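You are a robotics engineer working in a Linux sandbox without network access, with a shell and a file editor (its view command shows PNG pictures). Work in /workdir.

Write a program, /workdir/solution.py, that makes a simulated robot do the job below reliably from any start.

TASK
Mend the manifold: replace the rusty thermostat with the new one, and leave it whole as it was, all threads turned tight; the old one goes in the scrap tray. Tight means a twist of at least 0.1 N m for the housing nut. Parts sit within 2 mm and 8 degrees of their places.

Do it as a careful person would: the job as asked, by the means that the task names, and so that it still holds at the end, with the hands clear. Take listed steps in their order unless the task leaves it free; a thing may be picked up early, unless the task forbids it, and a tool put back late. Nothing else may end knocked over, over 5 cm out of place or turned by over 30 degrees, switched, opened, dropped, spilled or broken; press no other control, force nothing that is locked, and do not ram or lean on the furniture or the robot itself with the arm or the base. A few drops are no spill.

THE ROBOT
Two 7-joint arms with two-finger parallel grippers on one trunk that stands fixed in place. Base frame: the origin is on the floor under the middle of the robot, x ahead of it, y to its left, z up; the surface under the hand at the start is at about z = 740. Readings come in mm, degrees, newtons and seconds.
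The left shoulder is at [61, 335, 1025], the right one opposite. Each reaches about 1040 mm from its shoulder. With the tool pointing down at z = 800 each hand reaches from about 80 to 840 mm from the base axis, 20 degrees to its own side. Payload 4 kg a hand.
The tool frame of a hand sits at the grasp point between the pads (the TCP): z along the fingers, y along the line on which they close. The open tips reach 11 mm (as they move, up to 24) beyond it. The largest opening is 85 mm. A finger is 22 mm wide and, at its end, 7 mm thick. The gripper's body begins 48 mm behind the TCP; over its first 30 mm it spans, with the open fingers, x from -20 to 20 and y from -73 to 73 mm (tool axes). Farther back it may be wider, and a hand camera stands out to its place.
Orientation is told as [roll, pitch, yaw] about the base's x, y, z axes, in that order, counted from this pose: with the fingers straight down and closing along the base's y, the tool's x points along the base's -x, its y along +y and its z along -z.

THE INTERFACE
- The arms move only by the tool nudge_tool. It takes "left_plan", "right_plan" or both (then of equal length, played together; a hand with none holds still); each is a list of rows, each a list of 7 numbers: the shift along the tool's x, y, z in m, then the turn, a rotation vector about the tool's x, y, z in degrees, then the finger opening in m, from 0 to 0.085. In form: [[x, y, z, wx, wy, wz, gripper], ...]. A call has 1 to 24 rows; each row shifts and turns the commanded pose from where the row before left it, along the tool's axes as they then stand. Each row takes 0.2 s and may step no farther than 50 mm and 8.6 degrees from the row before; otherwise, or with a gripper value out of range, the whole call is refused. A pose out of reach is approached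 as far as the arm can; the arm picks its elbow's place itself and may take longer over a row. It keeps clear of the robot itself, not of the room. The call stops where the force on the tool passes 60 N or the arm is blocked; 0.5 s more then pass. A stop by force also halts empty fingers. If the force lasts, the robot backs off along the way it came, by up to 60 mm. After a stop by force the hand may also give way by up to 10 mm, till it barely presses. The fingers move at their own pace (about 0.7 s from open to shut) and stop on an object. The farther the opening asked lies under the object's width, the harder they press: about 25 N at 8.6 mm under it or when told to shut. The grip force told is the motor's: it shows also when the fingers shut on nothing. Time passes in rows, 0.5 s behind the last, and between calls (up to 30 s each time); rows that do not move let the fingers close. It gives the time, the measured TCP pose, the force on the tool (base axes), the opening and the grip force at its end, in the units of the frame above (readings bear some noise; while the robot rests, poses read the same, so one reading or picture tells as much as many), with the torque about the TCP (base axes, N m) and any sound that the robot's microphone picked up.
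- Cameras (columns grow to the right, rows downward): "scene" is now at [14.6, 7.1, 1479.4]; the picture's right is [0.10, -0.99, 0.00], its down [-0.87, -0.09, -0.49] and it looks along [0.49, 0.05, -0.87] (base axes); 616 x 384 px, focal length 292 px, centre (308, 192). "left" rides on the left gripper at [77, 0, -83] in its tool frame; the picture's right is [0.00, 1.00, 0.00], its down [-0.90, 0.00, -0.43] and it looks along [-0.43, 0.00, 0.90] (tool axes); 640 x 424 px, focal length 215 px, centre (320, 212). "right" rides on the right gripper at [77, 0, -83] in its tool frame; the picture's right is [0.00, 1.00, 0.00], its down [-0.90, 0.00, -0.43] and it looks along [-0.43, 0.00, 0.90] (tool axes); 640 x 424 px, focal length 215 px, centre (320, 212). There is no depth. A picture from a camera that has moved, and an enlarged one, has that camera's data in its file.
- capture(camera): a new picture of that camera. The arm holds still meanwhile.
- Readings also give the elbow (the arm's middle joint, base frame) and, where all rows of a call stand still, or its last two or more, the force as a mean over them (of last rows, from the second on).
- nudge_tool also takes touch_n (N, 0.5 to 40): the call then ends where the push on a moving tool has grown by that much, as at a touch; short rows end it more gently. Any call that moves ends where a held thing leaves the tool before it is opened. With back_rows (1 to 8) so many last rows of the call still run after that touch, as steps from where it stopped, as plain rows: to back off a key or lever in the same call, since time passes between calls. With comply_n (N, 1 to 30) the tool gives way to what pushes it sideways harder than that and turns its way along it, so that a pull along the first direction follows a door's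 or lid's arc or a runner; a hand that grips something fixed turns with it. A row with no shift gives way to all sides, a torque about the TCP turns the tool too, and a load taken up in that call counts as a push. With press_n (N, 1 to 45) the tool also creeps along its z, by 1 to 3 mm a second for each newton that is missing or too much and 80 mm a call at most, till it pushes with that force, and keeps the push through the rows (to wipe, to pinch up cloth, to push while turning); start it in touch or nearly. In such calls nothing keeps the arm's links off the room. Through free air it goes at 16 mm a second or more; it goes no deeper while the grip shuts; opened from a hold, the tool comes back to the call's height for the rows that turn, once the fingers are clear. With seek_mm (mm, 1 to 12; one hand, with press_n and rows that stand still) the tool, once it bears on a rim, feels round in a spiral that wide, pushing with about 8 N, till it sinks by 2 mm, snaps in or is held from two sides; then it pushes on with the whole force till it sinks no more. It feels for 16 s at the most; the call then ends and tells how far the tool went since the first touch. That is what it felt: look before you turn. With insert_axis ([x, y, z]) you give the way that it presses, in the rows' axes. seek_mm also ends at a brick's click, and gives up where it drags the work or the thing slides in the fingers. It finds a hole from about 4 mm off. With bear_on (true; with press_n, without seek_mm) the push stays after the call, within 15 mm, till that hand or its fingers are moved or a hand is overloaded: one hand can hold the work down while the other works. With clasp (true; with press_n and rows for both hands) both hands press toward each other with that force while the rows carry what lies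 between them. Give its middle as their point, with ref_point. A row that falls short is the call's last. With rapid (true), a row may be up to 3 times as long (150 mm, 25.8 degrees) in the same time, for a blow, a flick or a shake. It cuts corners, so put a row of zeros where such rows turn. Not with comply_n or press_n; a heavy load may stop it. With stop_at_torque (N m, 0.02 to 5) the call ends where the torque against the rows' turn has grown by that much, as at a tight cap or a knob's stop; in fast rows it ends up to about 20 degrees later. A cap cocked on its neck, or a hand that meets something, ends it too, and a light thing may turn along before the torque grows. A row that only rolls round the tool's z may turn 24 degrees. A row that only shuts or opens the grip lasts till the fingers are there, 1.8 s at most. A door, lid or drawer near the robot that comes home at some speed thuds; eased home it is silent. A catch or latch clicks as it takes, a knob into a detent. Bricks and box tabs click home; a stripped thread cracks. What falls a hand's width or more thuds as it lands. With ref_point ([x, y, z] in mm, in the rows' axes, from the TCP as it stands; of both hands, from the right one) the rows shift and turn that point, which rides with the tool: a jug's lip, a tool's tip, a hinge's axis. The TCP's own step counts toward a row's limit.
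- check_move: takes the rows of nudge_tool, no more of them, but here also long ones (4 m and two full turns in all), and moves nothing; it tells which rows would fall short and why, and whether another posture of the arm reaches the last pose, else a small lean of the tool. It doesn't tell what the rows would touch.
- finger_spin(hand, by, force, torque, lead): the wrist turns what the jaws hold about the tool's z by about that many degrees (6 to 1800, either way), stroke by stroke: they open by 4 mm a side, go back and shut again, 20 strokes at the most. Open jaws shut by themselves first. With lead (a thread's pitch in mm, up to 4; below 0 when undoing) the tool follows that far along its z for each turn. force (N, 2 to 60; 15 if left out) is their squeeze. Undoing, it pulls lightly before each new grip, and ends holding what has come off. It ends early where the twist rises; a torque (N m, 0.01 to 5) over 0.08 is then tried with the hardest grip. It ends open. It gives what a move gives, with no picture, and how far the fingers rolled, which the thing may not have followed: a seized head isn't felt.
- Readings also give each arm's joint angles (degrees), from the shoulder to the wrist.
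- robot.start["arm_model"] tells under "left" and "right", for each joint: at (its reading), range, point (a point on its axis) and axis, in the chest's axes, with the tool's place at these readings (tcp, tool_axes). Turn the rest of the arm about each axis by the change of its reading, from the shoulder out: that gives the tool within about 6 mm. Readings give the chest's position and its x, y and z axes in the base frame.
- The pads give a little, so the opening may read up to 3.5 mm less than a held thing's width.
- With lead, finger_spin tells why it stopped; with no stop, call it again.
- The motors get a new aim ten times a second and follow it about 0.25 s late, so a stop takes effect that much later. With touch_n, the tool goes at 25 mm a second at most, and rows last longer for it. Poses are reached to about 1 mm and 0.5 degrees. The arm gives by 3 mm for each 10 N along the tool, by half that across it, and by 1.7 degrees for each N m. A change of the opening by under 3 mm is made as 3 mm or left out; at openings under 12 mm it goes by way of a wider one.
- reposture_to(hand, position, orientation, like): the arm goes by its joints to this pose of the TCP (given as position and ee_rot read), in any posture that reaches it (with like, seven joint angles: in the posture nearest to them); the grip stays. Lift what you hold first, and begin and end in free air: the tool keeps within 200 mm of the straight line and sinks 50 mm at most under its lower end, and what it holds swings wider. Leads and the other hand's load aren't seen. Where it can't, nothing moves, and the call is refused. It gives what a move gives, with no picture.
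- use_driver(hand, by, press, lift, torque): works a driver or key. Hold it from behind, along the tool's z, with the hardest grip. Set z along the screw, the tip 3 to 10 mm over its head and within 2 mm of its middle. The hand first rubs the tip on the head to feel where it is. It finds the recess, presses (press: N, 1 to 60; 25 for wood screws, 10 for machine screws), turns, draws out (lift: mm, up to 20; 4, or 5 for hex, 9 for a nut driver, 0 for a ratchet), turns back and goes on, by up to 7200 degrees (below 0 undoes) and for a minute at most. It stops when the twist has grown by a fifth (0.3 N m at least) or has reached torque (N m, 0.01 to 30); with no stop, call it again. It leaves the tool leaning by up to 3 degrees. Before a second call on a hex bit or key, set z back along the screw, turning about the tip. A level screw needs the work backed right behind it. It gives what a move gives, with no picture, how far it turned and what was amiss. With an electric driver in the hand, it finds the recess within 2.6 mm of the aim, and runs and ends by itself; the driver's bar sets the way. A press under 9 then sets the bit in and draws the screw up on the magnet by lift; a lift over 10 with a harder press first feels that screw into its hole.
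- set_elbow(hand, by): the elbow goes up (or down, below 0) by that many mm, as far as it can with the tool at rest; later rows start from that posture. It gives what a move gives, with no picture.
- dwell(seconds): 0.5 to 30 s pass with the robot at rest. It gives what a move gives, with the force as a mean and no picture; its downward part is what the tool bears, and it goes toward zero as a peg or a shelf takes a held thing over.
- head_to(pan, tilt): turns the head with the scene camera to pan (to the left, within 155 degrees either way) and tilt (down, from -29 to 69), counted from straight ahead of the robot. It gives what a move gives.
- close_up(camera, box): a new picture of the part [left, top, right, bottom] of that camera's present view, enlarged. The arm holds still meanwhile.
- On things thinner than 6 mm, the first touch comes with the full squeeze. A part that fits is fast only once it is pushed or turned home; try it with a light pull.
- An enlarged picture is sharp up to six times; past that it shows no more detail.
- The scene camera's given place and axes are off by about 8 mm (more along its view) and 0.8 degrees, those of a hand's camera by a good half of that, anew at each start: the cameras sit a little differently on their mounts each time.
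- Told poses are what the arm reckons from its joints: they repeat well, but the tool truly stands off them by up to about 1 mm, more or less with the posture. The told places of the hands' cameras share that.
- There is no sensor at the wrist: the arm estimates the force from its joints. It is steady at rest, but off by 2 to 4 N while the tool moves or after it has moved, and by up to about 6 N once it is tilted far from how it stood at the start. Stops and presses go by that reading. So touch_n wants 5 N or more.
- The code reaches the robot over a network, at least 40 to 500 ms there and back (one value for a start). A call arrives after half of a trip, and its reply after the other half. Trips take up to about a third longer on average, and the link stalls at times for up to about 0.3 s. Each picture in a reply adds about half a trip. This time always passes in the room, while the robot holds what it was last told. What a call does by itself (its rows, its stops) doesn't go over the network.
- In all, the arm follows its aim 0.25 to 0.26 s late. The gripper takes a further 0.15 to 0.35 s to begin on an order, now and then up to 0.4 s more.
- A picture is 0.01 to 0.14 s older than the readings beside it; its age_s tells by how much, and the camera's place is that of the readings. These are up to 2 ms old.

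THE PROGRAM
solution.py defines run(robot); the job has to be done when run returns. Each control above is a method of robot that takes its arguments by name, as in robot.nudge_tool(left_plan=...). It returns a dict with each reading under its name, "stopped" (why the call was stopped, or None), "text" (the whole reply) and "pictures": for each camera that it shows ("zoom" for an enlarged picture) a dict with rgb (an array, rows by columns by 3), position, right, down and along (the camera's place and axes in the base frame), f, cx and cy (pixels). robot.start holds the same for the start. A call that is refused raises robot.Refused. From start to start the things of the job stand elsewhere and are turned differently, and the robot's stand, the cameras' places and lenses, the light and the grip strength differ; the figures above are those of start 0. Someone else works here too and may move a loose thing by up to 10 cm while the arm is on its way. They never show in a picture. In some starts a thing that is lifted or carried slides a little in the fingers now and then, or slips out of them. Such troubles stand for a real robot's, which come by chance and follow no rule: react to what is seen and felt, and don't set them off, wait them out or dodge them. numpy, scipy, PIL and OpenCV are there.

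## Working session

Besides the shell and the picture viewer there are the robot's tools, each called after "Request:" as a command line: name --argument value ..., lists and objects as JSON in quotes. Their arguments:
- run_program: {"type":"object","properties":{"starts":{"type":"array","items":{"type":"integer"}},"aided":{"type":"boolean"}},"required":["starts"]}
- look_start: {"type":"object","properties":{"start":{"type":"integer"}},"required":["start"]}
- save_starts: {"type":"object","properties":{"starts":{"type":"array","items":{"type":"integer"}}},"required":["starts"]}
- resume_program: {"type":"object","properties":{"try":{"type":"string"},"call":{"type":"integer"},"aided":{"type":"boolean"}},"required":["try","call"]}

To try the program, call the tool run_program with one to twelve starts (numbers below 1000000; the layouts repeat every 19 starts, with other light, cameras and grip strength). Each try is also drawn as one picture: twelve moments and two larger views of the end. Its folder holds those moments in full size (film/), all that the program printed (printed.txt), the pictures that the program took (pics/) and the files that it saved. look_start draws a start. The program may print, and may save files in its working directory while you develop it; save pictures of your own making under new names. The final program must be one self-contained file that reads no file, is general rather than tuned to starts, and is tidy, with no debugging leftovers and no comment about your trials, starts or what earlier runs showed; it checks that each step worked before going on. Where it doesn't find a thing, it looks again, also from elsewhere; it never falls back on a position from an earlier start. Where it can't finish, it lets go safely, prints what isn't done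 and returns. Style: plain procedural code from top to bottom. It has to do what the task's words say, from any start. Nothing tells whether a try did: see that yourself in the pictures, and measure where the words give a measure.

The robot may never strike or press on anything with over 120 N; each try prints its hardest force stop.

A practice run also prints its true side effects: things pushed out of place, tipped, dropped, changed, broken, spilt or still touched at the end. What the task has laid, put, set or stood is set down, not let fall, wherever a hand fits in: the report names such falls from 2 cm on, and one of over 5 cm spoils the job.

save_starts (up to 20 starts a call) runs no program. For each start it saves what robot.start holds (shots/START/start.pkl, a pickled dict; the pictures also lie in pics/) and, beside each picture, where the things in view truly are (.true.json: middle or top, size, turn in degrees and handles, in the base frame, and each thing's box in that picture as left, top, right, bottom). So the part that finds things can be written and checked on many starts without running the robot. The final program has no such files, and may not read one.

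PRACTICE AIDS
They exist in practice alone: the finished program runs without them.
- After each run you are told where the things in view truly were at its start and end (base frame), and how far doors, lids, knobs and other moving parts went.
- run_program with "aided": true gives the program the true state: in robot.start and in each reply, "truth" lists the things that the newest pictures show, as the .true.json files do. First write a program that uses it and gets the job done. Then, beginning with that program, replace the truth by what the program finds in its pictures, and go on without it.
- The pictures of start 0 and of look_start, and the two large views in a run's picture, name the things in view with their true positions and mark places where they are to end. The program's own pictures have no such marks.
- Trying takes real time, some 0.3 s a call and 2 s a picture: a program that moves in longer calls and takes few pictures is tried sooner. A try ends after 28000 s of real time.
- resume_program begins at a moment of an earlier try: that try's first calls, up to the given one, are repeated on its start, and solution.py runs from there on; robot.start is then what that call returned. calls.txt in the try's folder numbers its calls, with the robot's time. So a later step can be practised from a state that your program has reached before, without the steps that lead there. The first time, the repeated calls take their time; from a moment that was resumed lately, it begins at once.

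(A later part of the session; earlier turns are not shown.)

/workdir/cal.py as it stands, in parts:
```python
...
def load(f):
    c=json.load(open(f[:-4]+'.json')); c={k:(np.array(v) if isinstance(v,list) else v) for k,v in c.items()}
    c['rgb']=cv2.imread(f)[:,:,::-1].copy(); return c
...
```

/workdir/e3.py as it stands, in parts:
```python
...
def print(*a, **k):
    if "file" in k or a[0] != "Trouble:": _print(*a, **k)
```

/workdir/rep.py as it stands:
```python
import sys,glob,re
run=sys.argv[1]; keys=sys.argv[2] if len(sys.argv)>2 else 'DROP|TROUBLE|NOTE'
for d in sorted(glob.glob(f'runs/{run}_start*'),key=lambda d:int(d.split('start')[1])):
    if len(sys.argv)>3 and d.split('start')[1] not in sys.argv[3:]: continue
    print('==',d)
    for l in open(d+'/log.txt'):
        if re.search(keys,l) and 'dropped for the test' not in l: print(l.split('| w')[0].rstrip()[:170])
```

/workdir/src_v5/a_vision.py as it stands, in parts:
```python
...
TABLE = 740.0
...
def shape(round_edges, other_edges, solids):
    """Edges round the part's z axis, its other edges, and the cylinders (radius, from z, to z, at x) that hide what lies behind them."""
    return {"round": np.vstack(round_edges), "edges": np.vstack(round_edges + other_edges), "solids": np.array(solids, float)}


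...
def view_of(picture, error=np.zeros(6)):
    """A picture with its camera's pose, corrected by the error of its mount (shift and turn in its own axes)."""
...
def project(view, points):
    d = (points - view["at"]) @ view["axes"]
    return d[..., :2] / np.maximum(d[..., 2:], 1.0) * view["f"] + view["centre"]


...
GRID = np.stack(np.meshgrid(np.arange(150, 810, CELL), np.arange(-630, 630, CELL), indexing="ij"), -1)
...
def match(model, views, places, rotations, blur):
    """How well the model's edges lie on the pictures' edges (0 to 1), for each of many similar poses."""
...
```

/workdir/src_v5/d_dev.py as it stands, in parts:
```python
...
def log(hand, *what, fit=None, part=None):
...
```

Request:
save_starts --starts '[1099,1100,1101,1102,1103,1104,1105,1106,1107,1108,1109,1110,1111,1112,1113,1114,1115,1116,1117,1118]'

```text
shots/1099: start.pkl, pics/000_scene.true.json, pics/000_right.true.json, pics/000_left.true.json
shots/1100: start.pkl, pics/000_scene.true.json, pics/000_right.true.json, pics/000_left.true.json
shots/1101: start.pkl, pics/000_scene.true.json, pics/000_right.true.json, pics/000_left.true.json
shots/1102: start.pkl, pics/000_scene.true.json, pics/000_right.true.json, pics/000_left.true.json
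shots/1103: start.pkl, pics/000_scene.true.json, pics/000_right.true.json, pics/000_left.true.json
shots/1104: start.pkl, pics/000_scene.true.json, pics/000_right.true.json, pics/000_left.true.json
shots/1105: start.pkl, pics/000_scene.true.json, pics/000_right.true.json, pics/000_left.true.json
shots/1106: start.pkl, pics/000_scene.true.json, pics/000_right.true.json, pics/000_left.true.json
shots/1107: start.pkl, pics/000_scene.true.json, pics/000_right.true.json, pics/000_left.true.json
shots/1108: start.pkl, pics/000_scene.true.json, pics/000_right.true.json, pics/000_left.true.json
shots/1109: start.pkl, pics/000_scene.true.json, pics/000_right.true.json, pics/000_left.true.json
shots/1110: start.pkl, pics/000_scene.true.json, pics/000_right.true.json, pics/000_left.true.json
shots/1111: start.pkl, pics/000_scene.true.json, pics/000_right.true.json, pics/000_left.true.json
shots/1112: start.pkl, pics/000_scene.true.json, pics/000_right.true.json, pics/000_left.true.json
shots/1113: start.pkl, pics/000_scene.true.json, pics/000_right.true.json, pics/000_left.true.json
shots/1114: start.pkl, pics/000_scene.true.json, pics/000_right.true.json, pics/000_left.true.json
shots/1115: start.pkl, pics/000_scene.true.json, pics/000_right.true.json, pics/000_left.true.json
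shots/1116: start.pkl, pics/000_scene.true.json, pics/000_right.true.json, pics/000_left.true.json
shots/1117: start.pkl, pics/000_scene.true.json, pics/000_right.true.json, pics/000_left.true.json
shots/1118: start.pkl, pics/000_scene.true.json, pics/000_right.true.json, pics/000_left.true.json
```

Request:
save_starts --starts '[1119,1120,1121,1122,1123,1124,1125,1126,1127,1128,1129,1130,1131,1132,1133,1134,1135,1136,1137,1138]'

```text
shots/1119: start.pkl, pics/000_scene.true.json, pics/000_right.true.json, pics/000_left.true.json
shots/1120: start.pkl, pics/000_scene.true.json, pics/000_right.true.json, pics/000_left.true.json
shots/1121: start.pkl, pics/000_scene.true.json, pics/000_right.true.json, pics/000_left.true.json
shots/1122: start.pkl, pics/000_scene.true.json, pics/000_right.true.json, pics/000_left.true.json
shots/1123: start.pkl, pics/000_scene.true.json, pics/000_right.true.json, pics/000_left.true.json
shots/1124: start.pkl, pics/000_scene.true.json, pics/000_right.true.json, pics/000_left.true.json
shots/1125: start.pkl, pics/000_scene.true.json, pics/000_right.true.json, pics/000_left.true.json
shots/1126: start.pkl, pics/000_scene.true.json, pics/000_right.true.json, pics/000_left.true.json
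shots/1127: start.pkl, pics/000_scene.true.json, pics/000_right.true.json, pics/000_left.true.json
shots/1128: start.pkl, pics/000_scene.true.json, pics/000_right.true.json, pics/000_left.true.json
shots/1129: start.pkl, pics/000_scene.true.json, pics/000_right.true.json, pics/000_left.true.json
shots/1130: start.pkl, pics/000_scene.true.json, pics/000_right.true.json, pics/000_left.true.json
shots/1131: start.pkl, pics/000_scene.true.json, pics/000_right.true.json, pics/000_left.true.json
shots/1132: start.pkl, pics/000_scene.true.json, pics/000_right.true.json, pics/000_left.true.json
shots/1133: start.pkl, pics/000_scene.true.json, pics/000_right.true.json, pics/000_left.true.json
shots/1134: start.pkl, pics/000_scene.true.json, pics/000_right.true.json, pics/000_left.true.json
shots/1135: start.pkl, pics/000_scene.true.json, pics/000_right.true.json, pics/000_left.true.json
shots/1136: start.pkl, pics/000_scene.true.json, pics/000_right.true.json, pics/000_left.true.json
shots/1137: start.pkl, pics/000_scene.true.json, pics/000_right.true.json, pics/000_left.true.json
shots/1138: start.pkl, pics/000_scene.true.json, pics/000_right.true.json, pics/000_left.true.json
```

Request:
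save_starts --starts '[1139,1140,1141,1142,1143,1144,1145,1146,1147,1148,1149,1150,1151,1152,1153,1154,1155,1156,1157,1158]'

```text
shots/1139: start.pkl, pics/000_scene.true.json, pics/000_right.true.json, pics/000_left.true.json
shots/1140: start.pkl, pics/000_scene.true.json, pics/000_right.true.json, pics/000_left.true.json
shots/1141: start.pkl, pics/000_scene.true.json, pics/000_right.true.json, pics/000_left.true.json
shots/1142: start.pkl, pics/000_scene.true.json, pics/000_right.true.json, pics/000_left.true.json
shots/1143: start.pkl, pics/000_scene.true.json, pics/000_right.true.json, pics/000_left.true.json
shots/1144: start.pkl, pics/000_scene.true.json, pics/000_right.true.json, pics/000_left.true.json
shots/1145: start.pkl, pics/000_scene.true.json, pics/000_right.true.json, pics/000_left.true.json
shots/1146: start.pkl, pics/000_scene.true.json, pics/000_right.true.json, pics/000_left.true.json
shots/1147: start.pkl, pics/000_scene.true.json, pics/000_right.true.json, pics/000_left.true.json
shots/1148: start.pkl, pics/000_scene.true.json, pics/000_right.true.json, pics/000_left.true.json
shots/1149: start.pkl, pics/000_scene.true.json, pics/000_right.true.json, pics/000_left.true.json
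shots/1150: start.pkl, pics/000_scene.true.json, pics/000_right.true.json, pics/000_left.true.json
shots/1151: start.pkl, pics/000_scene.true.json, pics/000_right.true.json, pics/000_left.true.json
shots/1152: start.pkl, pics/000_scene.true.json, pics/000_right.true.json, pics/000_left.true.json
shots/1153: start.pkl, pics/000_scene.true.json, pics/000_right.true.json, pics/000_left.true.json
shots/1154: start.pkl, pics/000_scene.true.json, pics/000_right.true.json, pics/000_left.true.json
shots/1155: start.pkl, pics/000_scene.true.json, pics/000_right.true.json, pics/000_left.true.json
shots/1156: start.pkl, pics/000_scene.true.json, pics/000_right.true.json, pics/000_left.true.json
shots/1157: start.pkl, pics/000_scene.true.json, pics/000_right.true.json, pics/000_left.true.json
shots/1158: start.pkl, pics/000_scene.true.json, pics/000_right.true.json, pics/000_left.true.json
```

```bash
cd /workdir && cat > cast.py <<'EOF'
import pickle,os,glob
exec(open('/workdir/src/a_vision.py').read())
from cal import load
np.set_printoptions(precision=2,suppress=True,linewidth=200)
def wood(view):
    pts=np.dstack([GRID,np.full(GRID.shape[:2],TABLE)])[(GRID[...,0]>270)&(GRID[...,0]<640)&(np.abs(GRID[...,1])<450)]
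    px=project(view,pts); H,W=view['rgb'].shape[:2]
    ok=(px>1).all(1)&(px[:,0]<W-2)&(px[:,1]<view.get('fingers',H-2))&((pts-view['at'])@view['axes'][:,2]>1)
    c=view['rgb'][px[ok,1].astype(int),px[ok,0].astype(int)].astype(float)
    l=np.log(c+8)
    return ok.sum(),np.median(l[:,0]-l[:,1]),np.median(l[:,2]-l[:,1]),np.median(c[:,1]),(c.max(1)>250).mean()
rows=[]
seen=set()
for d in glob.glob('shots/*')+glob.glob('runs/03[01]_*')+glob.glob('runs/029_*'):
    s=int(d.split('/')[-1].split('start')[-1])
    if s in seen: continue
    seen.add(s)
    for k,c in enumerate(('scene','left','right')):
        v=view_of(load(f'{d}/pics/000_{c}.png'))
        if k: v['fingers']=v['centre'][1]+0.08*v['f']
        rows.append((s,k,*wood(v)))
R=np.array(rows); np.save('tmp/casts.npy',R)
if __name__=='__main__':
  for k in range(3):
    r=R[R[:,1]==k]; print(k,len(r))
    for j,n in enumerate(('n','r-g','b-g','g','sat')): print('  ',n,np.percentile(r[:,2+j],[0,1,5,25,50,75,95,99,100]))
  for j,n in ((3,'r-g'),(4,'b-g'),(5,'g'),(6,'sat')):
    o=np.argsort(R[:,j]); print(n,'low',[(int(a[0]),int(a[1]),round(a[j],2)) for a in R[o[:7]].tolist()]); print(n,'high',[(int(a[0]),int(a[1]),round(a[j],2)) for a in R[o[::-1][:9]].tolist()])
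  print(R[R[:,0]==69])
EOF
python3 cast.py
```

```text
0 231
   n [36777. 36777. 36777. 36777. 36777. 36777. 36777. 36777. 36777.]
   r-g [-0.04  0.05  0.07  0.1   0.12  0.14  0.16  0.19  0.3 ]
   b-g [-0.34 -0.31 -0.29 -0.26 -0.24 -0.22 -0.19 -0.17 -0.14]
   g [111.  116.6 125.5 137.  146.  155.  166.5 183.4 212. ]
   sat [0.   0.   0.   0.   0.   0.   0.04 0.1  0.33]
1 231
   n [26047.  26911.2 29086.5 30644.  32256.  34608.5 36777.  36777.  36777. ]
   r-g [-0.07  0.04  0.07  0.1   0.12  0.13  0.17  0.19  0.47]
   b-g [-0.44 -0.29 -0.28 -0.26 -0.23 -0.21 -0.18 -0.16 -0.14]
   g [115.  116.  124.  138.  150.  161.  176.  194.9 201. ]
   sat [0.   0.   0.   0.   0.   0.01 0.07 0.23 0.27]
2 231
   n [23979.  24859.2 27335.5 30256.5 31897.  33827.  36093.  36477.7 36777. ]
   r-g [-0.02  0.04  0.05  0.08  0.1   0.12  0.14  0.17  0.21]
   b-g [-0.27 -0.26 -0.23 -0.2  -0.18 -0.16 -0.13 -0.11 -0.09]
   g [111.  122.1 135.5 153.  163.  172.  190.5 204.  223. ]
   sat [0.   0.   0.   0.   0.01 0.06 0.2  0.28 0.52]
r-g low [(1144, 1, -0.07), (1067, 0, -0.04), (1138, 2, -0.02), (53, 0, 0.01), (32, 1, 0.02), (1012, 2, 0.03), (1142, 1, 0.03)]
r-g high [(69, 1, 0.47), (13, 0, 0.3), (1087, 0, 0.25), (13, 1, 0.22), (34, 2, 0.21), (1121, 0, 0.2), (1110, 0, 0.19), (1132, 1, 0.19), (1099, 1, 0.19)]
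b-g low [(69, 1, -0.44), (1087, 0, -0.34), (13, 0, -0.32), (1150, 0, -0.31), (27, 1, -0.3), (1110, 0, -0.3), (45, 0, -0.3)]
b-g high [(1138, 2, -0.09), (1086, 2, -0.1), (1037, 2, -0.11), (59, 2, -0.11), (1042, 2, -0.11), (1048, 2, -0.11), (3, 2, -0.12), (1012, 2, -0.12), (1103, 2, -0.12)]
g low [(1027, 0, 111.0), (27, 2, 111.0), (1148, 2, 112.0), (1005, 0, 114.0), (1023, 1, 115.0), (1019, 1, 115.0), (29, 1, 116.0)]
g high [(1096, 2, 223.0), (9, 0, 212.0), (1045, 2, 205.0), (0, 2, 204.0), (1140, 2, 204.0), (1153, 2, 202.0), (1047, 2, 201.0), (1078, 1, 201.0), (28, 2, 198.0)]
sat low [(3, 1, 0.0), (1030, 0, 0.0), (1120, 2, 0.0), (1120, 1, 0.0), (1030, 1, 0.0), (58, 0, 0.0), (49, 0, 0.0)]
sat high [(1096, 2, 0.52), (9, 0, 0.33), (1045, 2, 0.3), (1047, 2, 0.29), (1112, 2, 0.28), (69, 1, 0.27), (1027, 2, 0.27), (1140, 2, 0.24), (1078, 1, 0.23)]
[[   69.       0.   36777.       0.14    -0.26   148.       0.  ]
 [   69.       1.   29601.       0.47    -0.44   138.       0.27]
 [   69.       2.   35529.       0.11    -0.19   184.       0.14]]
```

```bash
cd /workdir && cat > grain.py <<'EOF'
import glob
exec(open('/workdir/src/a_vision.py').read())
from cal import load
np.set_printoptions(precision=2,suppress=True,linewidth=200)
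rows=[];seen=set()
for d in glob.glob('shots/*')+glob.glob('runs/03[01]_*')+glob.glob('runs/029_*'):
    s=int(d.split('/')[-1].split('start')[-1])
    if s in seen: continue
    seen.add(s)
    for k,c in enumerate(('scene','left','right')):
        im=load(f'{d}/pics/000_{c}.png')['rgb'].astype('f4')
        g=im[...,1]
        lap=np.abs(cv2.filter2D(g,-1,np.array([[1,-2,1],[-2,4,-2],[1,-2,1]],'f4')))/6
        m=(cv2.blur(g,(9,9))>25)&(cv2.blur(g,(9,9))<90)
        noise=np.median(lap[m])/0.6745
        def gr(sig):
            b=cv2.GaussianBlur(g,(0,0),sig); return np.percentile(np.hypot(cv2.Sobel(b,-1,1,0),cv2.Sobel(b,-1,0,1)),99.5)
        rows.append((s,k,noise,gr(0.6)/gr(2.5),np.percentile(g,50),np.percentile(g,2)))
R=np.array(rows)
for k in range(3):
    r=R[R[:,1]==k]
    for j,n in enumerate(('noise','sharp','med','black')):
        o=np.argsort(r[:,2+j]); print(k,n,np.percentile(r[:,2+j],[0,1,5,50,95,99,100]),'low',r[o[:4],0].astype(int),'high',r[o[::-1][:4],0].astype(int))
EOF
python3 grain.py; for r in 029 031; do for d in runs/${r}_start*; do echo $d $(grep " tug " $d/log.txt | awk '{print $4}' | tr '\n' ' ') '|' $(grep " twist " $d/log.txt | awk '{print $4}' | tr '\n' ' '); done; done; python3 rep.py 031 'TROUBLE|NOTE' 107 61 68
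```

```text
0 noise [0.49 0.49 0.49 0.74 1.48 1.48 1.73] low [1155 1156 1142 1085] high [1040   28   54   56]
0 sharp [2.27 2.35 2.39 2.6  3.01 3.09 3.13] low [1011 1050 1002 1008] high [1053   11 1026 1076]
0 med [ 86.   90.3  97.  113.  129.  145.5 163. ] low [1027 1100 1005 1009] high [   9   35 1073   26]
0 black [22.  22.3 25.5 33.  43.  48.  54. ] low [1040 1072 1100 1109] high [  35    9   59 1047]
1 noise [0.49 0.49 0.49 0.74 1.24 1.48 1.73] low [1147 1155 1156 1046] high [1137 1026 1133 1051]
1 sharp [1.99 2.04 2.13 2.6  3.35 3.55 3.74] low [1094 1155   20 1079] high [1028 1134 1124 1137]
1 med [ 83.   93.   98.  120.  143.  154.5 159. ] low [  45 1052 1122 1147] high [   0 1078 1005 1146]
1 black [12. 13. 14. 20. 25. 28. 30.] low [1019   27 1020 1088] high [1090   59    0 1078]
2 noise [0.49 0.49 0.49 0.74 1.24 1.48 1.48] low [1140 1155 1095 1156] high [1017 1018 1001 1138]
2 sharp [1.94 2.   2.07 2.5  2.98 3.12 3.24] low [1130 1033   46 1110] high [1058 1102    3   48]
2 med [ 91.   94.   97.  117.  136.5 149.7 165. ] low [   2    1 1052   27] high [1096   28 1047 1133]
2 black [11.  12.  13.  18.  22.5 25.  28. ] low [   2   27 1058 1053] high [1096 1133 1145 1127]
runs/029_start3 0.0 0.1 | 0.21 0.21
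runs/029_start38 0.0 0.0 | 0.31 0.31
runs/029_start39 0.1 0.1 | 0.3 0.3
runs/029_start40 0.0 0.0 | 0.21 0.21
runs/029_start41 0.5 0.3 | 0.17 0.16
runs/029_start42 0.0 0.1 | 0.22 0.23
runs/029_start43 0.1 0.0 | 0.28 0.27
runs/029_start44 0.0 0.0 | 0.26 0.26
runs/029_start45 0.0 4.4 2.0 0.8 0.0 | 0.27 0.28
runs/029_start46 0.0 0.0 | 0.26 0.25
runs/029_start47 0.0 0.0 | 0.28 0.28
runs/029_start48 0.0 0.1 | 0.2 0.2
runs/031_start107 0.1 0.1 | 0.23 0.23
runs/031_start50 2.2 2.0 0.0 0.0 | 0.32 0.32
runs/031_start61 0.0 0.0 | 0.2 0.19
runs/031_start62 0.1 0.1 | 0.16 0.16
runs/031_start63 0.1 0.0 | 0.24 0.24
runs/031_start64 0.0 0.0 | 0.15 0.15
runs/031_start65 0.1 0.0 | 0.26 0.26
runs/031_start66 0.1 0.1 | 0.15 0.15
runs/031_start67 0.0 0.0 | 0.29 0.29
runs/031_start68 0.1 0.1 | 0.19 0.2
runs/031_start69 |
runs/031_start88 0.1 0.1 | 0.22 0.22
== runs/031_start61
 465.5 r NOTE None stopped in row 6 (right hand): the held thing left the tool; the commanded pose is now the measured one []
 465.5 r TROUBLE the housing slipped out of the fingers
== runs/031_start68
 879.1 r TROUBLE the second nut is no longer where it was
== runs/031_start107
 650.3 r TROUBLE the housing is no longer where it was
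 712.8 r TROUBLE the housing has not gone home
```

```bash
cd /workdir && for d in runs/029_start* runs/031_start*; do echo == $d; awk '/put the first nut back/{f=1} f' $d/log.txt | grep -E " (load|stud|lowered|tug) " | sed 's/| w.*//' | cut -c1-175; done | head -150
```

```text
== runs/029_start3
 688.8 r nut on stud score 0.33 at [ 375.28 -144.57  818.75] tilt 0.0 yaw 143.1 | off [23.28 86.43 79.25] tilt 0 dyaw 26 
 712.0 r load [-1.18  0.32  1.04] 2.63 [ 0.1  -0.1  -0.22] score 0.76 at [ 372.84 -142.16  853.77] tilt 0.0 yaw 117.8 | off [-1.16  0.84  0.27] tilt 0 dyaw -0 
 712.0 r stud 0.6 [0.25 0.38 0.  ]  
 716.3 r lowered [0.23 0.06 0.57]  
 719.3 r tug 0.0  
 731.5 r nut on stud score 0.91 at [ 372.38 -142.35  829.08] tilt 0.0 yaw 116.6 | off [-0.62  0.65 -0.42] tilt 0 dyaw -0 
 899.6 r nut on stud score 0.92 at [ 372.4  -142.55  821.81] tilt 0.0 yaw 158.0 | off [-0.6   0.45  0.31] tilt 0 dyaw 0 
 915.3 r nut on stud score 0.30 at [378.03 -47.45 816.17] tilt 0.0 yaw 133.6 | off [ 5.03 95.55 -5.33] tilt 0 dyaw -24 
 935.5 r load [-0.13  0.98  0.21] 0.22 [-0.1  0.2 -0.4] score 0.77 at [377.59 -49.61 853.56] tilt 0.0 yaw 118.2 | off [-0.41 -0.61  0.06] tilt 0 dyaw 1 
 935.5 r stud 0.7 [ 0.   -0.04  0.  ]  
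 940.1 r lowered [ 0.22 -0.35 -0.04]  
 943.2 r tug 0.1  
 955.6 r nut on stud score 0.90 at [376.07 -48.38 830.04] tilt 0.0 yaw 57.0 | off [-0.93  0.62  0.54] tilt 0 dyaw 0 
1127.0 r nut on stud score 0.91 at [375.83 -48.99 821.66] tilt 0.0 yaw 99.9 | off [-1.17  0.01  0.16] tilt 0 dyaw -0 
1146.2 r nut on stud score 0.92 at [ 372.61 -142.69  822.  ] tilt 0.0 yaw 158.2 | off [-0.39  0.31  0.5 ] tilt 0 dyaw 0 
1179.7 r nut on stud score 0.88 at [376.15 -48.55 822.5 ] tilt 0.0 yaw 159.7 | off [-0.85  0.45  1.  ] tilt 0 dyaw -0 
== runs/029_start38
 938.9 r nut on stud score 0.27 at [ 470.77 -130.39  820.41] tilt 0.0 yaw 61.9 | off [-73.23  57.61  80.91] tilt 0 dyaw 27 
 966.2 r load [ 0.09 -1.25  0.42] -0.44 [ 0.19 -0.2   1.62] score 0.70 at [ 467.3  -129.58  853.88] tilt 0.0 yaw 152.0 | off [ 0.3  -1.58  0.38] tilt 1 dyaw -1 
 966.2 r stud 0.64 [ 1.55 -1.03  0.  ]  
 972.8 r lowered [-0.09 -0.44  0.78]  
 976.3 r tug 0.0  
 992.6 r nut on stud score 0.89 at [ 467.85 -129.8   830.46] tilt 0.0 yaw 95.0 | off [-0.15 -0.8   0.96] tilt 0 dyaw -0 
1193.6 r nut on stud score 0.89 at [ 466.81 -129.49  821.32] tilt 0.0 yaw 7.5 | off [-1.19 -0.49 -0.18] tilt 0 dyaw -0 
1212.8 r nut on stud score 0.24 at [410.9  -50.11 820.5 ] tilt 0.0 yaw 38.8 | off [-57.1   78.89  -1.  ] tilt 0 dyaw -29 
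1240.9 r load [ 0.07 -1.74  1.77] -0.43 [-0.09 -0.2  -1.6 ] score 0.71 at [412.85 -52.44 851.05] tilt 0.0 yaw -145.0 | off [-0.15 -1.44 -0.45] tilt 0 dyaw 2 
1240.9 r stud 0.51 [0.82 0.21 0.  ]  
1247.4 r lowered [-0.29 -0.73 -0.75]  
1250.9 r tug 0.0  
1266.2 r nut on stud score 0.90 at [415.31 -51.16 830.02] tilt 0.0 yaw 151.6 | off [-0.69 -0.16  0.52] tilt 0 dyaw 1 
1466.6 r nut on stud score 0.87 at [414.63 -51.83 821.23] tilt 0.0 yaw 67.3 | off [-1.37 -0.83 -0.27] tilt 0 dyaw -1 
1486.4 r nut on stud score 0.86 at [ 466.51 -129.73  821.22] tilt 0.0 yaw 7.6 | off [-1.49 -0.73 -0.28] tilt 0 dyaw -0 
1523.5 r nut on stud score 0.88 at [415.05 -51.29 822.56] tilt 0.0 yaw 7.5 | off [-0.95 -0.29  1.06] tilt 0 dyaw -1 
== runs/029_start39
 738.5 r nut on stud score 0.30 at [612.44 -37.45 823.31] tilt 0.0 yaw 167.9 | off [  0.44 105.55  83.81] tilt 0 dyaw -20 
 765.5 r nut on stud score 0.29 at [613.68 -37.4  822.61] tilt 0.0 yaw 99.6 | off [ 66.68 154.6   83.11] tilt 0 dyaw -28 
 817.3 r load [ 0.67 -2.59  1.25] -1.74 [ 0.2  -0.1  -0.56] score 0.67 at [607.74 -32.62 853.55] tilt 0.0 yaw -171.1 | off [-0.26 -0.62 -0.95] tilt 0 dyaw -0 
 817.3 r stud 0.53 [0.07 0.22 0.  ]  
 822.5 r lowered [ 0.22 -0.77 -1.35]  
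 824.8 r tug 0.1  
 838.2 r nut on stud score 0.89 at [610.18 -33.69 829.47] tilt 0.0 yaw 128.2 | off [-0.82 -0.69 -0.03] tilt 0 dyaw 0 
1017.5 r nut on stud score 0.91 at [610.3  -33.75 822.6 ] tilt 0.0 yaw 163.1 | off [-0.7  -0.75  1.1 ] tilt 0 dyaw 0 
1041.0 r nut on stud score 0.32 at [599.53  61.51 819.03] tilt 0.0 yaw 35.8 | off [-11.47  94.51  -2.47] tilt 0 dyaw -7 
1063.6 r load [-0.15 -0.27  0.14] 0.55 [-0.3  -0.1   0.61] score 0.74 at [596.38  58.88 853.25] tilt 0.0 yaw 128.2 | off [-0.62 -0.12 -1.25] tilt 0 dyaw -1 
1063.6 r stud 0.64 [-0.16  0.27  0.  ]  
1069.5 r lowered [ 1.01 -0.89 -0.95]  
1072.9 r tug 0.1  
1086.1 r nut on stud score 0.86 at [596.19  59.28 829.1 ] tilt 0.0 yaw 128.3 | off [-0.81 -0.72 -0.4 ] tilt 0 dyaw -1 
1267.2 r nut on stud score 0.91 at [596.34  59.25 821.99] tilt 0.0 yaw 46.0 | off [-0.66  0.25  0.49] tilt 0 dyaw 0 
1291.3 r nut on stud score 0.87 at [609.87 -33.83 821.74] tilt 0.0 yaw 103.5 | off [-1.13  0.17  0.24] tilt 0 dyaw 0 
1325.9 r nut on stud score 0.88 at [596.4   59.13 821.94] tilt 0.0 yaw 45.3 | off [-0.6   0.13  0.44] tilt 0 dyaw -1 
== runs/029_start40
 715.5 r nut on stud score 0.25 at [ 347.53 -163.81  819.43] tilt 0.0 yaw 53.3 | off [-132.47   48.19   79.93] tilt 0 dyaw 22 
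 742.1 r load [0.03 1.29 0.45] -0.01 [-0.1   0.2   0.06] score 0.72 at [ 355.67 -165.2   851.54] tilt 0.0 yaw 29.3 | off [-0.33 -0.2  -0.96] tilt 0 dyaw 0 
 742.1 r stud 0.54 [-0.31  0.24  0.  ]  
 747.8 r lowered [-0.68 -0.53 -0.36]  
 750.8 r tug 0.0  
 768.0 r nut on stud score 0.88 at [ 350.8  -164.63  829.25] tilt 0.0 yaw 29.3 | off [ 0.8  -0.63 -0.25] tilt 0 dyaw 0 
 944.3 r nut on stud score 0.80 at [ 350.9  -164.85  821.47] tilt 0.0 yaw 10.2 | off [-0.1  -0.85 -0.03] tilt 0 dyaw -1 
 962.9 r nut on stud score 0.30 at [401.38 -81.17 818.46] tilt 0.0 yaw 44.1 | off [50.38 82.83 -3.04] tilt 0 dyaw -27 
 986.8 r load [0.1  0.14 0.29] -0.32 [0.   0.   0.21] score 0.74 at [397.53 -83.84 852.54] tilt 0.0 yaw 29.2 | off [ 0.53 -0.84 -0.96] tilt 0 dyaw -1 
 986.8 r stud 0.53 [-0.03  0.47  0.  ]  
 991.6 r lowered [ 0.04 -0.2  -0.36]  
 994.6 r tug 0.0  
1007.7 r nut on stud score 0.85 at [398.6  -83.73 829.52] tilt 0.0 yaw 29.5 | off [ 0.6  -0.73  0.02] tilt 0 dyaw -0 
1179.0 r nut on stud score 0.89 at [398.78 -83.92 821.63] tilt 0.0 yaw 12.2 | off [ 0.78 -0.92  0.13] tilt 0 dyaw -1 
1196.5 r nut on stud score 0.91 at [ 350.86 -164.68  821.44] tilt 0.0 yaw 71.6 | off [-0.14 -0.68 -0.06] tilt 0 dyaw -0 
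1230.3 r nut on stud score 0.88 at [398.43 -84.07 821.17] tilt 0.0 yaw 12.7 | off [ 0.43 -1.07 -0.33] tilt 0 dyaw -0 
== runs/029_start41
 788.3 r nut on stud score 0.28 at [ 377.01 -143.48  820.05] tilt 0.0 yaw 165.6 | off [-85.99  54.52  80.55] tilt 0 dyaw -12 
 817.0 r load [-0.52 -0.94  1.39] 1.66 [-0.2   0.    0.34] score 0.65 at [ 371.79 -142.59  852.48] tilt 0.0 yaw 117.5 | off [-0.21  0.41 -0.02] tilt 0 dyaw -1 
 817.0 r stud 0.5 [0.12 0.14 0.  ]  
 823.2 r lowered [-0.2  -0.22  0.08]  
 826.6 r tug 0.5  
 843.5 r nut on stud score 0.87 at [ 373.26 -142.08  829.35] tilt 0.0 yaw 177.7 | off [ 0.26  0.92 -0.15] tilt 0 dyaw -0 
1032.7 r nut on stud score 0.88 at [ 373.01 -141.91  821.96] tilt 0.0 yaw 104.7 | off [0.01 1.09 0.46] tilt 0 dyaw -0 
1054.5 r nut on stud score 0.29 at [378.52 -44.87 818.98] tilt 0.0 yaw 58.6 | off [ 5.52 98.13 -2.52] tilt 0 dyaw 14 
1079.6 r load [0.07 1.39 0.58] -0.19 [ 0.1  -0.    0.03] score 0.73 at [379.46 -48.25 852.12] tilt 0.0 yaw 57.4 | off [ 0.46 -0.25 -1.38] tilt 0 dyaw -1 
1079.6 r stud 0.52 [-0.08  0.32  0.  ]  
1085.6 r lowered [-0.33 -0.89 -1.08]  
1089.0 r tug 0.3  
1104.0 r nut on stud score 0.85 at [376.46 -48.16 829.17] tilt 0.0 yaw 177.2 | off [-0.54  0.84 -0.33] tilt 0 dyaw -1 
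1292.3 r nut on stud score 0.87 at [376.5  -47.94 822.18] tilt 0.0 yaw 165.8 | off [-0.5   1.06  0.68] tilt 0 dyaw -0 
1315.0 r nut on stud score 0.86 at [ 373.06 -141.98  821.94] tilt 0.0 yaw 44.9 | off [0.06 1.02 0.44] tilt 0 dyaw -0 
1353.3 r nut on stud score 0.85 at [376.66 -48.07 822.16] tilt 0.0 yaw 105.6 | off [-0.34  0.93  0.66] tilt 0 dyaw -0 
== runs/029_start42
 773.0 r nut on stud score 0.28 at [495.69  29.58 819.75] tilt 0.0 yaw 11.4 | off [ 14.69 137.58  80.25] tilt 0 dyaw -28 
 801.0 r load [0.65 0.22 1.02] -1.91 [-0.2  -0.3   0.31] score 0.71 at [491.43  28.52 851.22] tilt 0.0 yaw 158.2 | off [ 1.43  0.52 -0.28] tilt 1 dyaw 0 
 801.0 r stud 0.57 [0.98 1.17 0.  ]  
 807.3 r lowered [0.2  0.43 0.32]  
 810.6 r tug 0.0  
 825.9 r nut on stud score 0.88 at [491.43  29.11 828.62] tilt 0.0 yaw 157.9 | off [-0.57  0.11 -0.88] tilt 0 dyaw -0 
1026.1 r nut on stud score 0.89 at [491.56  28.01 820.73] tilt 0.0 yaw 138.7 | off [-0.44 -0.99 -0.77] tilt 0 dyaw -0 
1050.0 r nut on stud score 0.28 at [434.85 104.99 817.87] tilt 0.0 yaw 115.6 | off [-57.15  75.99  -3.63] tilt 0 dyaw -23 
1074.8 r load [-0.15  0.69 -0.28] 0.43 [-0.1  -0.1   0.08] score 0.71 at [432.86 103.4  853.91] tilt 0.0 yaw 158.5 | off [0.86 0.4  0.41] tilt 0 dyaw 1 
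1074.8 r stud 0.65 [0.5  0.74 0.  ]  
1081.0 r lowered [-0.19  0.21  1.01]  
1083.6 r tug 0.1  
1097.9 r nut on stud score 0.87 at [433.22 102.34 829.22] tilt 0.0 yaw 38.2 | off [ 0.22  0.34 -0.28] tilt 0 dyaw 0 
1294.3 r nut on stud score 0.88 at [433.46 101.52 822.16] tilt 0.0 yaw 80.2 | off [ 0.46 -0.48  0.66] tilt 0 dyaw -1 
1319.3 r nut on stud score 0.87 at [491.86  28.74 821.97] tilt 0.0 yaw 139.6 | off [-0.14 -0.26  0.47] tilt 0 dyaw 1 
1359.1 r nut on stud score 0.91 at [433.14 102.11 821.36] tilt 0.0 yaw 140.1 | off [ 0.14  0.11 -0.14] tilt 0 dyaw -1 
== runs/029_start43
 702.6 r nut on stud score 0.32 at [ 340.63 -104.65  818.54] tilt 0.0 yaw 65.1 | off [-18.37 126.35  79.04] tilt 0 dyaw 14 
 728.0 r load [ 0.42  1.36 -0.33] -1.36 [ 0.2  -0.    0.41] score 0.74 at [ 344.85 -107.69  853.48] tilt 0.0 yaw -9.3 | off [ 1.85  0.31 -0.02] tilt 0 dyaw -0 
 728.0 r stud 0.69 [-0.48 -0.03  0.  ]  
 732.9 r lowered [-0.1  -0.29  0.28]  
 735.9 r tug 0.1  
 750.3 r nut on stud score 0.90 at [ 342.79 -107.22  829.31] tilt 0.0 yaw 51.1 | off [ 1.79  0.78 -0.19] tilt 0 dyaw 0 
 930.9 r nut on stud score 0.89 at [ 342.9  -107.94  821.31] tilt 0.0 yaw 150.3 | off [ 1.9   0.06 -0.19] tilt 0 dyaw 0 
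 951.5 r nut on stud score 0.27 at [433.89 -77.31 822.44] tilt 0.0 yaw 10.7 | off [92.89 30.69  0.94] tilt 0 dyaw -19 
 974.0 r load [ 0.35 -0.12  0.63] -1.19 [0.2  0.2  0.48] score 0.72 at [430.85 -73.41 852.  ] tilt 0.0 yaw -69.5 | off [ 0.85  0.59 -0.5 ] tilt 1 dyaw -1 
 974.0 r stud 0.58 [-0.73 -0.06  0.  ]  
 978.9 r lowered [0.15 0.25 1.8 ]  
 981.9 r tug 0.0  
 996.0 r nut on stud score 0.88 at [430.65 -74.43 828.74] tilt 0.0 yaw 111.7 | off [ 1.65  0.57 -0.76] tilt 0 dyaw -0 
1171.2 r nut on stud score 0.88 at [430.9  -74.55 821.86] tilt 0.0 yaw 123.1 | off [1.9  0.45 0.36] tilt 0 dyaw 0 
1192.0 r nut on stud score 0.90 at [ 342.88 -107.27  822.65] tilt 0.0 yaw 89.8 | off [1.88 0.73 1.15] tilt 0 dyaw -0 
1224.3 r nut on stud score 0.93 at [431.12 -74.19 822.44] tilt 0.0 yaw 3.3 | off [2.12 0.81 0.94] tilt 0 dyaw 0 
== runs/029_start44
 674.0 r nut on stud score 0.29 at [399.52 -62.84 821.68] tilt 0.0 yaw 59.8 | off [84.52 91.16 82.18] tilt 0 dyaw -20 
 698.8 r load [-0.64  2.45 -0.18] 1.82 [-0.01  0.11 -2.  ] score 0.71 at [399.25 -58.64 852.61] tilt 0.0 yaw 139.7 | off [1.25 0.36 0.11] tilt 0 dyaw 3 
 698.8 r stud 0.63 [0.75 0.06 0.  ]  
 703.8 r lowered [0.28 0.16 0.01]  
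 706.7 r tug 0.0  
 719.2 r nut on stud score 0.89 at [397.06 -59.54 830.62] tilt 0.0 yaw 135.1 | off [1.06 0.46 1.12] tilt 0 dyaw -1 
 906.1 r nut on stud score 0.87 at [396.92 -59.76 822.67] tilt 0.0 yaw 53.6 | off [0.92 0.24 1.17] tilt 0 dyaw 1 
 926.4 r nut on stud score 0.25 at [364.19  33.47 823.46] tilt 0.0 yaw 144.4 | off [-31.81  93.47   1.96] tilt 0 dyaw -29 
 948.9 r load [-0.25  0.21  0.15] 0.83 [-0.11 -0.    2.42] score 0.72 at [367.11  30.21 853.51] tilt 0.0 yaw 135.8 | off [ 1.11  0.21 -0.99] tilt 0 dyaw -2 
 948.9 r stud 0.54 [ 0.31 -0.02  0.  ]  
 954.1 r lowered [-0.03 -0.68 -0.59]  
 957.2 r tug 0.0  
 970.1 r nut on stud score 0.86 at [367.33  30.13 829.51] tilt 0.0 yaw 141.2 | off [0.33 1.13 0.01] tilt 0 dyaw 0 
1141.3 r nut on stud score 0.87 at [367.52  29.98 822.55] tilt 0.0 yaw 0.7 | off [0.52 0.98 1.05] tilt 0 dyaw 1 
1161.6 r nut on stud score 0.84 at [396.86 -59.29 822.87] tilt 0.0 yaw 113.4 | off [0.86 0.71 1.37] tilt 0 dyaw 0 
1196.4 r nut on stud score 0.87 at [367.49  29.91 822.57] tilt 0.0 yaw 0.8 | off [0.49 0.91 1.07] tilt 0 dyaw 1 
== runs/029_start45
 685.7 r nut on stud score 0.31 at [519.12   3.23 817.72] tilt 0.0 yaw 41.8 | off [-44.88  74.23  78.22] tilt 0 dyaw 19 
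 709.4 r load [-0.27 -1.57  0.58] 1.13 [ 0.   -0.1   0.84] score 0.68 at [513.84   2.66 852.75] tilt 0.0 yaw 141.9 | off [-0.16 -0.34 -0.75] tilt 0 dyaw -1 
 709.4 r stud 0.65 [-0.41 -0.02  0.  ]  
 714.7 r lowered [ 0.01 -0.07  0.05]  
 716.8 r tug 0.0  
 729.5 r nut on stud score 0.92 at [516.16   3.85 829.82] tilt 0.0 yaw 23.5 | off [ 0.16 -0.15  0.32] tilt 0 dyaw 0 
 903.4 r nut on stud score 0.91 at [515.75   3.93 821.87] tilt 0.0 yaw 120.8 | off [-0.25 -0.07  0.37] tilt 0 dyaw -0 
 924.6 r nut on stud score 0.32 at [482.25  92.48 817.54] tilt 0.0 yaw 173.2 | off [-33.75  88.48  -3.96] tilt 0 dyaw -8 
 946.0 r load [-4.16 -0.77  3.97] 7.89 [-0.05 -4.06 -0.62] score 0.74 at [482.07  87.53 849.05] tilt 4.2 yaw 83.7 | off [ 2.74 -3.25 -4.46] tilt 0 dyaw 1 
 946.0 r stud 0.66 [0.03 0.18 0.  ]  
 951.5 r lowered [-0.29 -1.18 -2.77]  
 954.5 r tug 4.4  
```

```bash
cd /workdir && for d in runs/029_start45 runs/031_start50; do echo == $d; awk '/put the first nut back/{f=1} f' $d/log.txt | grep -E " (load|stud [0-9]|lowered|tug|grasp|last look)" | sed 's/| w/w/; s/ g .*//' | cut -c1-175; done; awk '/put the housing back/{f=1} /put the first/{f=0} f' runs/031_start107/log.txt | sed 's/| w/w/; s/ g .*//' | cut -c1-175 | grep -v "drift\|recognise 1"
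python3 - <<'EOF'
import glob,re,numpy as np
np.set_printoptions(precision=2,suppress=True)
rows=[]
for d in glob.glob('runs/029_*')+glob.glob('runs/031_*')+glob.glob('runs/02[345]_*'):
    L=open(d+'/log.txt').read().split('put the first nut back')
    if len(L)<2: continue
    cur=None
    for l in L[1].splitlines():
        m=re.match(r'\s*[\d.]+ r load \[(.*?)\] (\S+) \[(.*?)\] score (\S+).*off \[(.*?)\]',l)
        if m: cur=[*map(float,m[1].split()),float(m[2]),*map(float,m[3].split()),float(m[4]),*map(float,m[5].split())]
        m=re.match(r'\s*[\d.]+ r lowered \[(.*?)\]',l)
        if m: low=float(m[1].split()[2])
        m=re.match(r'\s*[\d.]+ r tug (\S+)',l)
        if m and cur: rows.append((d,cur+[low,float(m[1])]))
print(len(rows))
for d,r in rows:
    if r[-1]>1.2 or abs(r[3])>3: print(d,np.array(r))
a=np.array([r for d,r in rows]); print('farther pct',np.percentile(a[:,3],[0,5,25,50,75,95,100]))
EOF
```

```text
== runs/029_start45
 698.0 r last look score 0.96 at [563.72 -71.52 740.72] tilt 0.0 yaw 82.9 | off [-0.28 -0.52  1.22] tilt 0 dyaw -0 w 24.3
 703.1 r grasp False [-0.82  0.12 -2.62]  w 12.7
 709.4 r load [-0.27 -1.57  0.58] 1.13 [ 0.   -0.1   0.84] score 0.68 at [513.84   2.66 852.75] tilt 0.0 yaw 141.9 | off [-0.16 -0.34 -0.75] tilt 0 dyaw -1 w 12.7
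 709.4 r stud 0.65 [-0.41 -0.02  0.  ]  w 12.7
 714.7 r lowered [ 0.01 -0.07  0.05]  w 12.7
 716.8 r tug 0.0  w 12.7
 935.6 r last look score 0.96 at [392.16 149.75 740.12] tilt 0.0 yaw 82.9 | off [ 0.16 -0.25  0.62] tilt 0 dyaw -0 w 23.6
 940.5 r grasp False [ 0.04 -0.05 -1.92]  w 12.7
 946.0 r load [-4.16 -0.77  3.97] 7.89 [-0.05 -4.06 -0.62] score 0.74 at [482.07  87.53 849.05] tilt 4.2 yaw 83.7 | off [ 2.74 -3.25 -4.46] tilt 0 dyaw 1 w 12.7
 946.0 r stud 0.66 [0.03 0.18 0.  ]  w 12.7
 951.5 r lowered [-0.29 -1.18 -2.77]  w 12.7
 954.5 r tug 4.4  w 12.7
 959.7 r load [-0.18 -0.01  0.99] 0.4 [-0.25  0.16  0.31] score 0.76 at [479.79  89.84 852.44] tilt 0.0 yaw 82.5 | off [ 2.79 -3.16 -6.06] tilt 4 dyaw 1 w 12.7
 959.7 r stud 0.61 [-0.11  0.44  0.  ]  w 12.7
 965.0 r lowered [ 0.34  0.04 -3.66]  w 12.7
 968.0 r tug 2.0  w 12.7
 972.9 r load [-0.43  0.25 -0.38] 1.55 [-0.11  0.1   0.13] score 0.75 at [479.33  89.99 854.29] tilt 0.0 yaw 82.7 | off [ 2.33 -3.01 -4.21] tilt 4 dyaw 1 w 12.7
 972.9 r stud 0.63 [0.1  0.16 0.  ]  w 12.7
 978.3 r lowered [ 0.05  0.51 -3.11]  w 12.7
 981.3 r tug 0.8  w 12.7
1049.4 l last look score 0.95 at [489.95 227.51 748.36] tilt 96.2 yaw -84.2 | off [0.07 2.42 0.76] tilt 96 dyaw 13 w 27.9
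1053.9 l grasp False [ 1.06  0.41 -0.03]  w 18.4
1060.8 l load [-0.02 -0.08 -0.42] 0.08 [-4.09 -2.77  1.97] score 0.89 at [389.67 -63.25 770.89] tilt 95.7 yaw -82.7 | off [ 0.87  1.44 -0.65] tilt 96 dyaw 16 w 18.4
1065.9 l lowered [-0.13 -0.61 -0.72]  w 18.4
1105.4 r last look score 0.97 at [386.82 -65.48 747.95] tilt 96.5 yaw 109.9 | off [-0.07 -0.55  0.32] tilt 96 dyaw 27 w 26.0
1109.7 r grasp False [ 1.48 -0.08 -0.25]  w 14.8
1117.6 r load [-0.9   0.31  0.05] -1.98 [-1.73 -2.57  1.39] score 0.75 at [ 641.18 -281.2   766.47] tilt 38.8 yaw -171.2 | off [-0.01  1.24 -1.25] tilt 39 dyaw -5 w 14.8
1122.9 r lowered [ 0.36 -0.05 -1.47]  w 14.8
1139.2 r last look score 0.95 at [ 639.39 -285.17  740.15] tilt 0.0 yaw 132.3 | off [ 0.39 -0.17  0.65] tilt 0 dyaw 0 w 23.6
1144.1 r grasp False [ 0.21 -0.43 -2.15]  w 12.7
1151.2 r load [-0.15 -0.2   1.07] 0.52 [ 0.2  -0.3   1.18] score 0.69 at [479.07  89.26 852.78] tilt 0.0 yaw -158.7 | off [ 0.07 -0.74 -0.72] tilt 0 dyaw -1 w 12.7
1151.2 r stud 0.64 [0.03 0.46 0.  ]  w 12.7
1156.7 r lowered [ 0.17 -0.14 -0.52]  w 12.7
1159.7 r tug 0.0  w 12.7
== runs/031_start50
 788.1 r last look score 0.95 at [ 315.23 -155.9   740.54] tilt 0.0 yaw 108.7 | off [ 0.23 -0.9   1.04] tilt 0 dyaw -0 w 24.5
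 794.5 r grasp False [ 1.07  0.2  -2.24]  w 12.9
 801.6 r load [-4.62 -0.04  5.69] 8.88 [ 0.2  -0.1   0.96] score 0.66 at [452.97 -91.6  848.23] tilt 0.0 yaw 158.9 | off [ 3.97 -2.6  -5.27] tilt 1 dyaw -1 w 12.9
 801.6 r stud 0.52 [-0.07  1.02  0.  ]  w 12.9
 808.4 r lowered [ 0.33  0.18 -3.37]  w 12.9
 812.0 r tug 2.2  w 12.9
 818.1 r load [-0.13 -0.66 -0.34] 0.64 [ 0.78 -4.5   0.42] score 0.74 at [448.62 -90.84 854.78] tilt 4.9 yaw 159.1 | off [ 4.22 -2.6  -4.74] tilt 0 dyaw -1 w 12.9
 818.1 r stud 0.53 [-0.21  0.57  0.  ]  w 12.9
 824.9 r lowered [ 0.1  -0.09 -3.27]  w 12.9
 828.5 r tug 2.0  w 12.9
 834.2 r load [-0.24  0.35 -0.52] 0.96 [ 0.16 -0.01  0.47] score 0.73 at [448.55 -90.23 854.53] tilt 0.0 yaw 159.0 | off [ 3.55 -2.23 -4.97] tilt 5 dyaw -1 w 12.9
 834.2 r stud 0.49 [0.15 0.12 0.  ]  w 12.9
 841.2 r lowered [ 1.04 -0.12 -4.87]  w 12.9
 844.8 r tug 0.0  w 12.9
1103.0 r last look score 0.94 at [324.3   77.83 740.58] tilt 0.0 yaw 109.5 | off [ 0.3  -0.17  1.08] tilt 0 dyaw 0 w 23.4
1109.3 r grasp False [-0.4   0.17 -1.38]  w 12.9
1115.7 r load [-0.64 -0.14  0.26] 1.92 [-0.1   0.   -0.03] score 0.69 at [387.9  -18.24 852.72] tilt 0.0 yaw 99.2 | off [ 0.9  -1.24  0.22] tilt 0 dyaw 0 w 12.9
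1115.7 r stud 0.52 [-0.37  0.79  0.  ]  w 12.9
1122.3 r lowered [-0.02  0.31  0.12]  w 12.9
1125.8 r tug 0.0  w 12.9
 622.6 r STEP put the housing back  w 27.2
 632.3 l repostured [ 379.8  439.2 1070.4] None  w 28.2
 644.0 r recognise 2 housing 0.68 score 0.68 at [438.57 114.56 740.56] tilt 0.0 yaw 129.2 | off [-0.43 -1.44  0.56] tilt 0 dyaw 0 w 27.2
 644.0 r sits [ 22.4  166.88 -71.44] 0.21  w 27.2
 644.0 r grip 2 room 1.0 cost None slant 0.0 (30, 36) open 55  w 27.2
 650.3 r last look score 0.06 at [433.14 113.24 744.73] tilt 0.0 yaw 129.4 | off [ 83.14 -23.76   4.73] tilt 0 dyaw -8 w 55.0
 650.3 r TROUBLE the housing is no longer where it was  w 55.0
 674.9 r repostured [ 380.3 -440.6 1069.8] None  w 55.0
 676.0 r changes [array([334.9 , 124.44, 775.  ]), array([416.84, 104.39, 775.  ])]  w 55.0
 689.0 r recognise 2 housing 0.71 score 0.70 at [349.6  136.19 740.42] tilt 0.0 yaw 136.8 | off [-0.4  -0.81  0.42] tilt 0 dyaw -0 w 55.0
 689.0 r sits [-66.57 188.51 -71.58] 7.79  w 55.0
 689.0 r grip 2 room 1.0 cost None slant 0.0 (30, 36) open 55  w 55.0
 694.3 r last look score 0.73 at [349.46 136.43 739.77] tilt 0.0 yaw 136.9 | off [-0.54 -0.57 -0.23] tilt 0 dyaw -0 w 55.0
 698.9 r grasp False [-0.86  0.07  0.13]  w 32.6
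 704.6 r seat score 0.64 at [416.66 -53.21 812.  ] tilt 0.0 yaw 129.5 w 32.6
 707.9 r load [ 0.08 -0.24 15.18] 0.09 [ 0.18 -6.18 -1.31] score 0.35 at [415.9  -52.75 838.49] tilt 6.4 yaw 130.8 | off [1.78 0.52 5.29] tilt 1 dyaw 3 w 32.6
 711.1 r lowered [ 2.78  2.22 33.27]  w 32.6
 712.8 r TROUBLE the housing has not gone home  w 32.6
 715.0 r resync [ 2.39  1.67 -0.6 ] [ 0.47 -0.18 -0.32]  w 32.6
 716.1 r seat score 0.64 at [416.42 -53.24 812.  ] tilt 0.0 yaw 129.7 w 32.6
 719.5 r load [-1.56 -1.12 14.03] 3.97 [ 0.93 -3.45  2.06] score 0.74 at [414.57 -53.18 839.95] tilt 3.3 yaw 128.0 | off [ 0.32 -0.38  0.89] tilt 3 dyaw 0 w 32.6
 727.4 r lowered [0.53 0.28 0.63]  w 32.6
 735.2 r recognise 2 housing 0.7 score 0.70 at [416.74 -53.2  811.58] tilt 0.0 yaw 129.7 | off [-0.26 -1.2  -0.42] tilt 0 dyaw 1 w 55.0
 735.2 r sits [ 0.32  0.04 -0.42] 0.01  w 55.0
90
runs/029_start45 [-4.16 -0.77  3.97  7.89 -0.05 -4.06 -0.62  0.74  2.74 -3.25 -4.46 -2.77
  4.4 ]
runs/029_start45 [-0.18 -0.01  0.99  0.4  -0.25  0.16  0.31  0.76  2.79 -3.16 -6.06 -3.66
  2.  ]
runs/031_start50 [-4.62 -0.04  5.69  8.88  0.2  -0.1   0.96  0.66  3.97 -2.6  -5.27 -3.37
  2.2 ]
runs/031_start50 [-0.13 -0.66 -0.34  0.64  0.78 -4.5   0.42  0.74  4.22 -2.6  -4.74 -3.27
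  2.  ]
runs/031_start63 [-3.38 -1.31  4.07  6.64  0.28 -4.14  0.41  0.77  2.86 -1.54 -3.68 -2.17
  0.1 ]
runs/025_start2 [ 0.17  1.03 -0.47 -0.57 -0.19 -0.1  -1.06  0.67  0.05  0.01  0.14  1.84
  5.  ]
runs/023_start7 [-3.09 -0.15  3.42  5.96  0.02 -3.94  1.65  0.75  0.87 -2.28 -2.9  -1.33
  4.7 ]
runs/023_start7 [-0.66 -0.06  0.64  1.9   0.15 -0.06 -1.81  0.73  1.62 -1.73 -3.62 -1.72
  4.3 ]
farther pct [-2.87 -1.61 -0.4   0.26  0.97  2.51  8.88]
```

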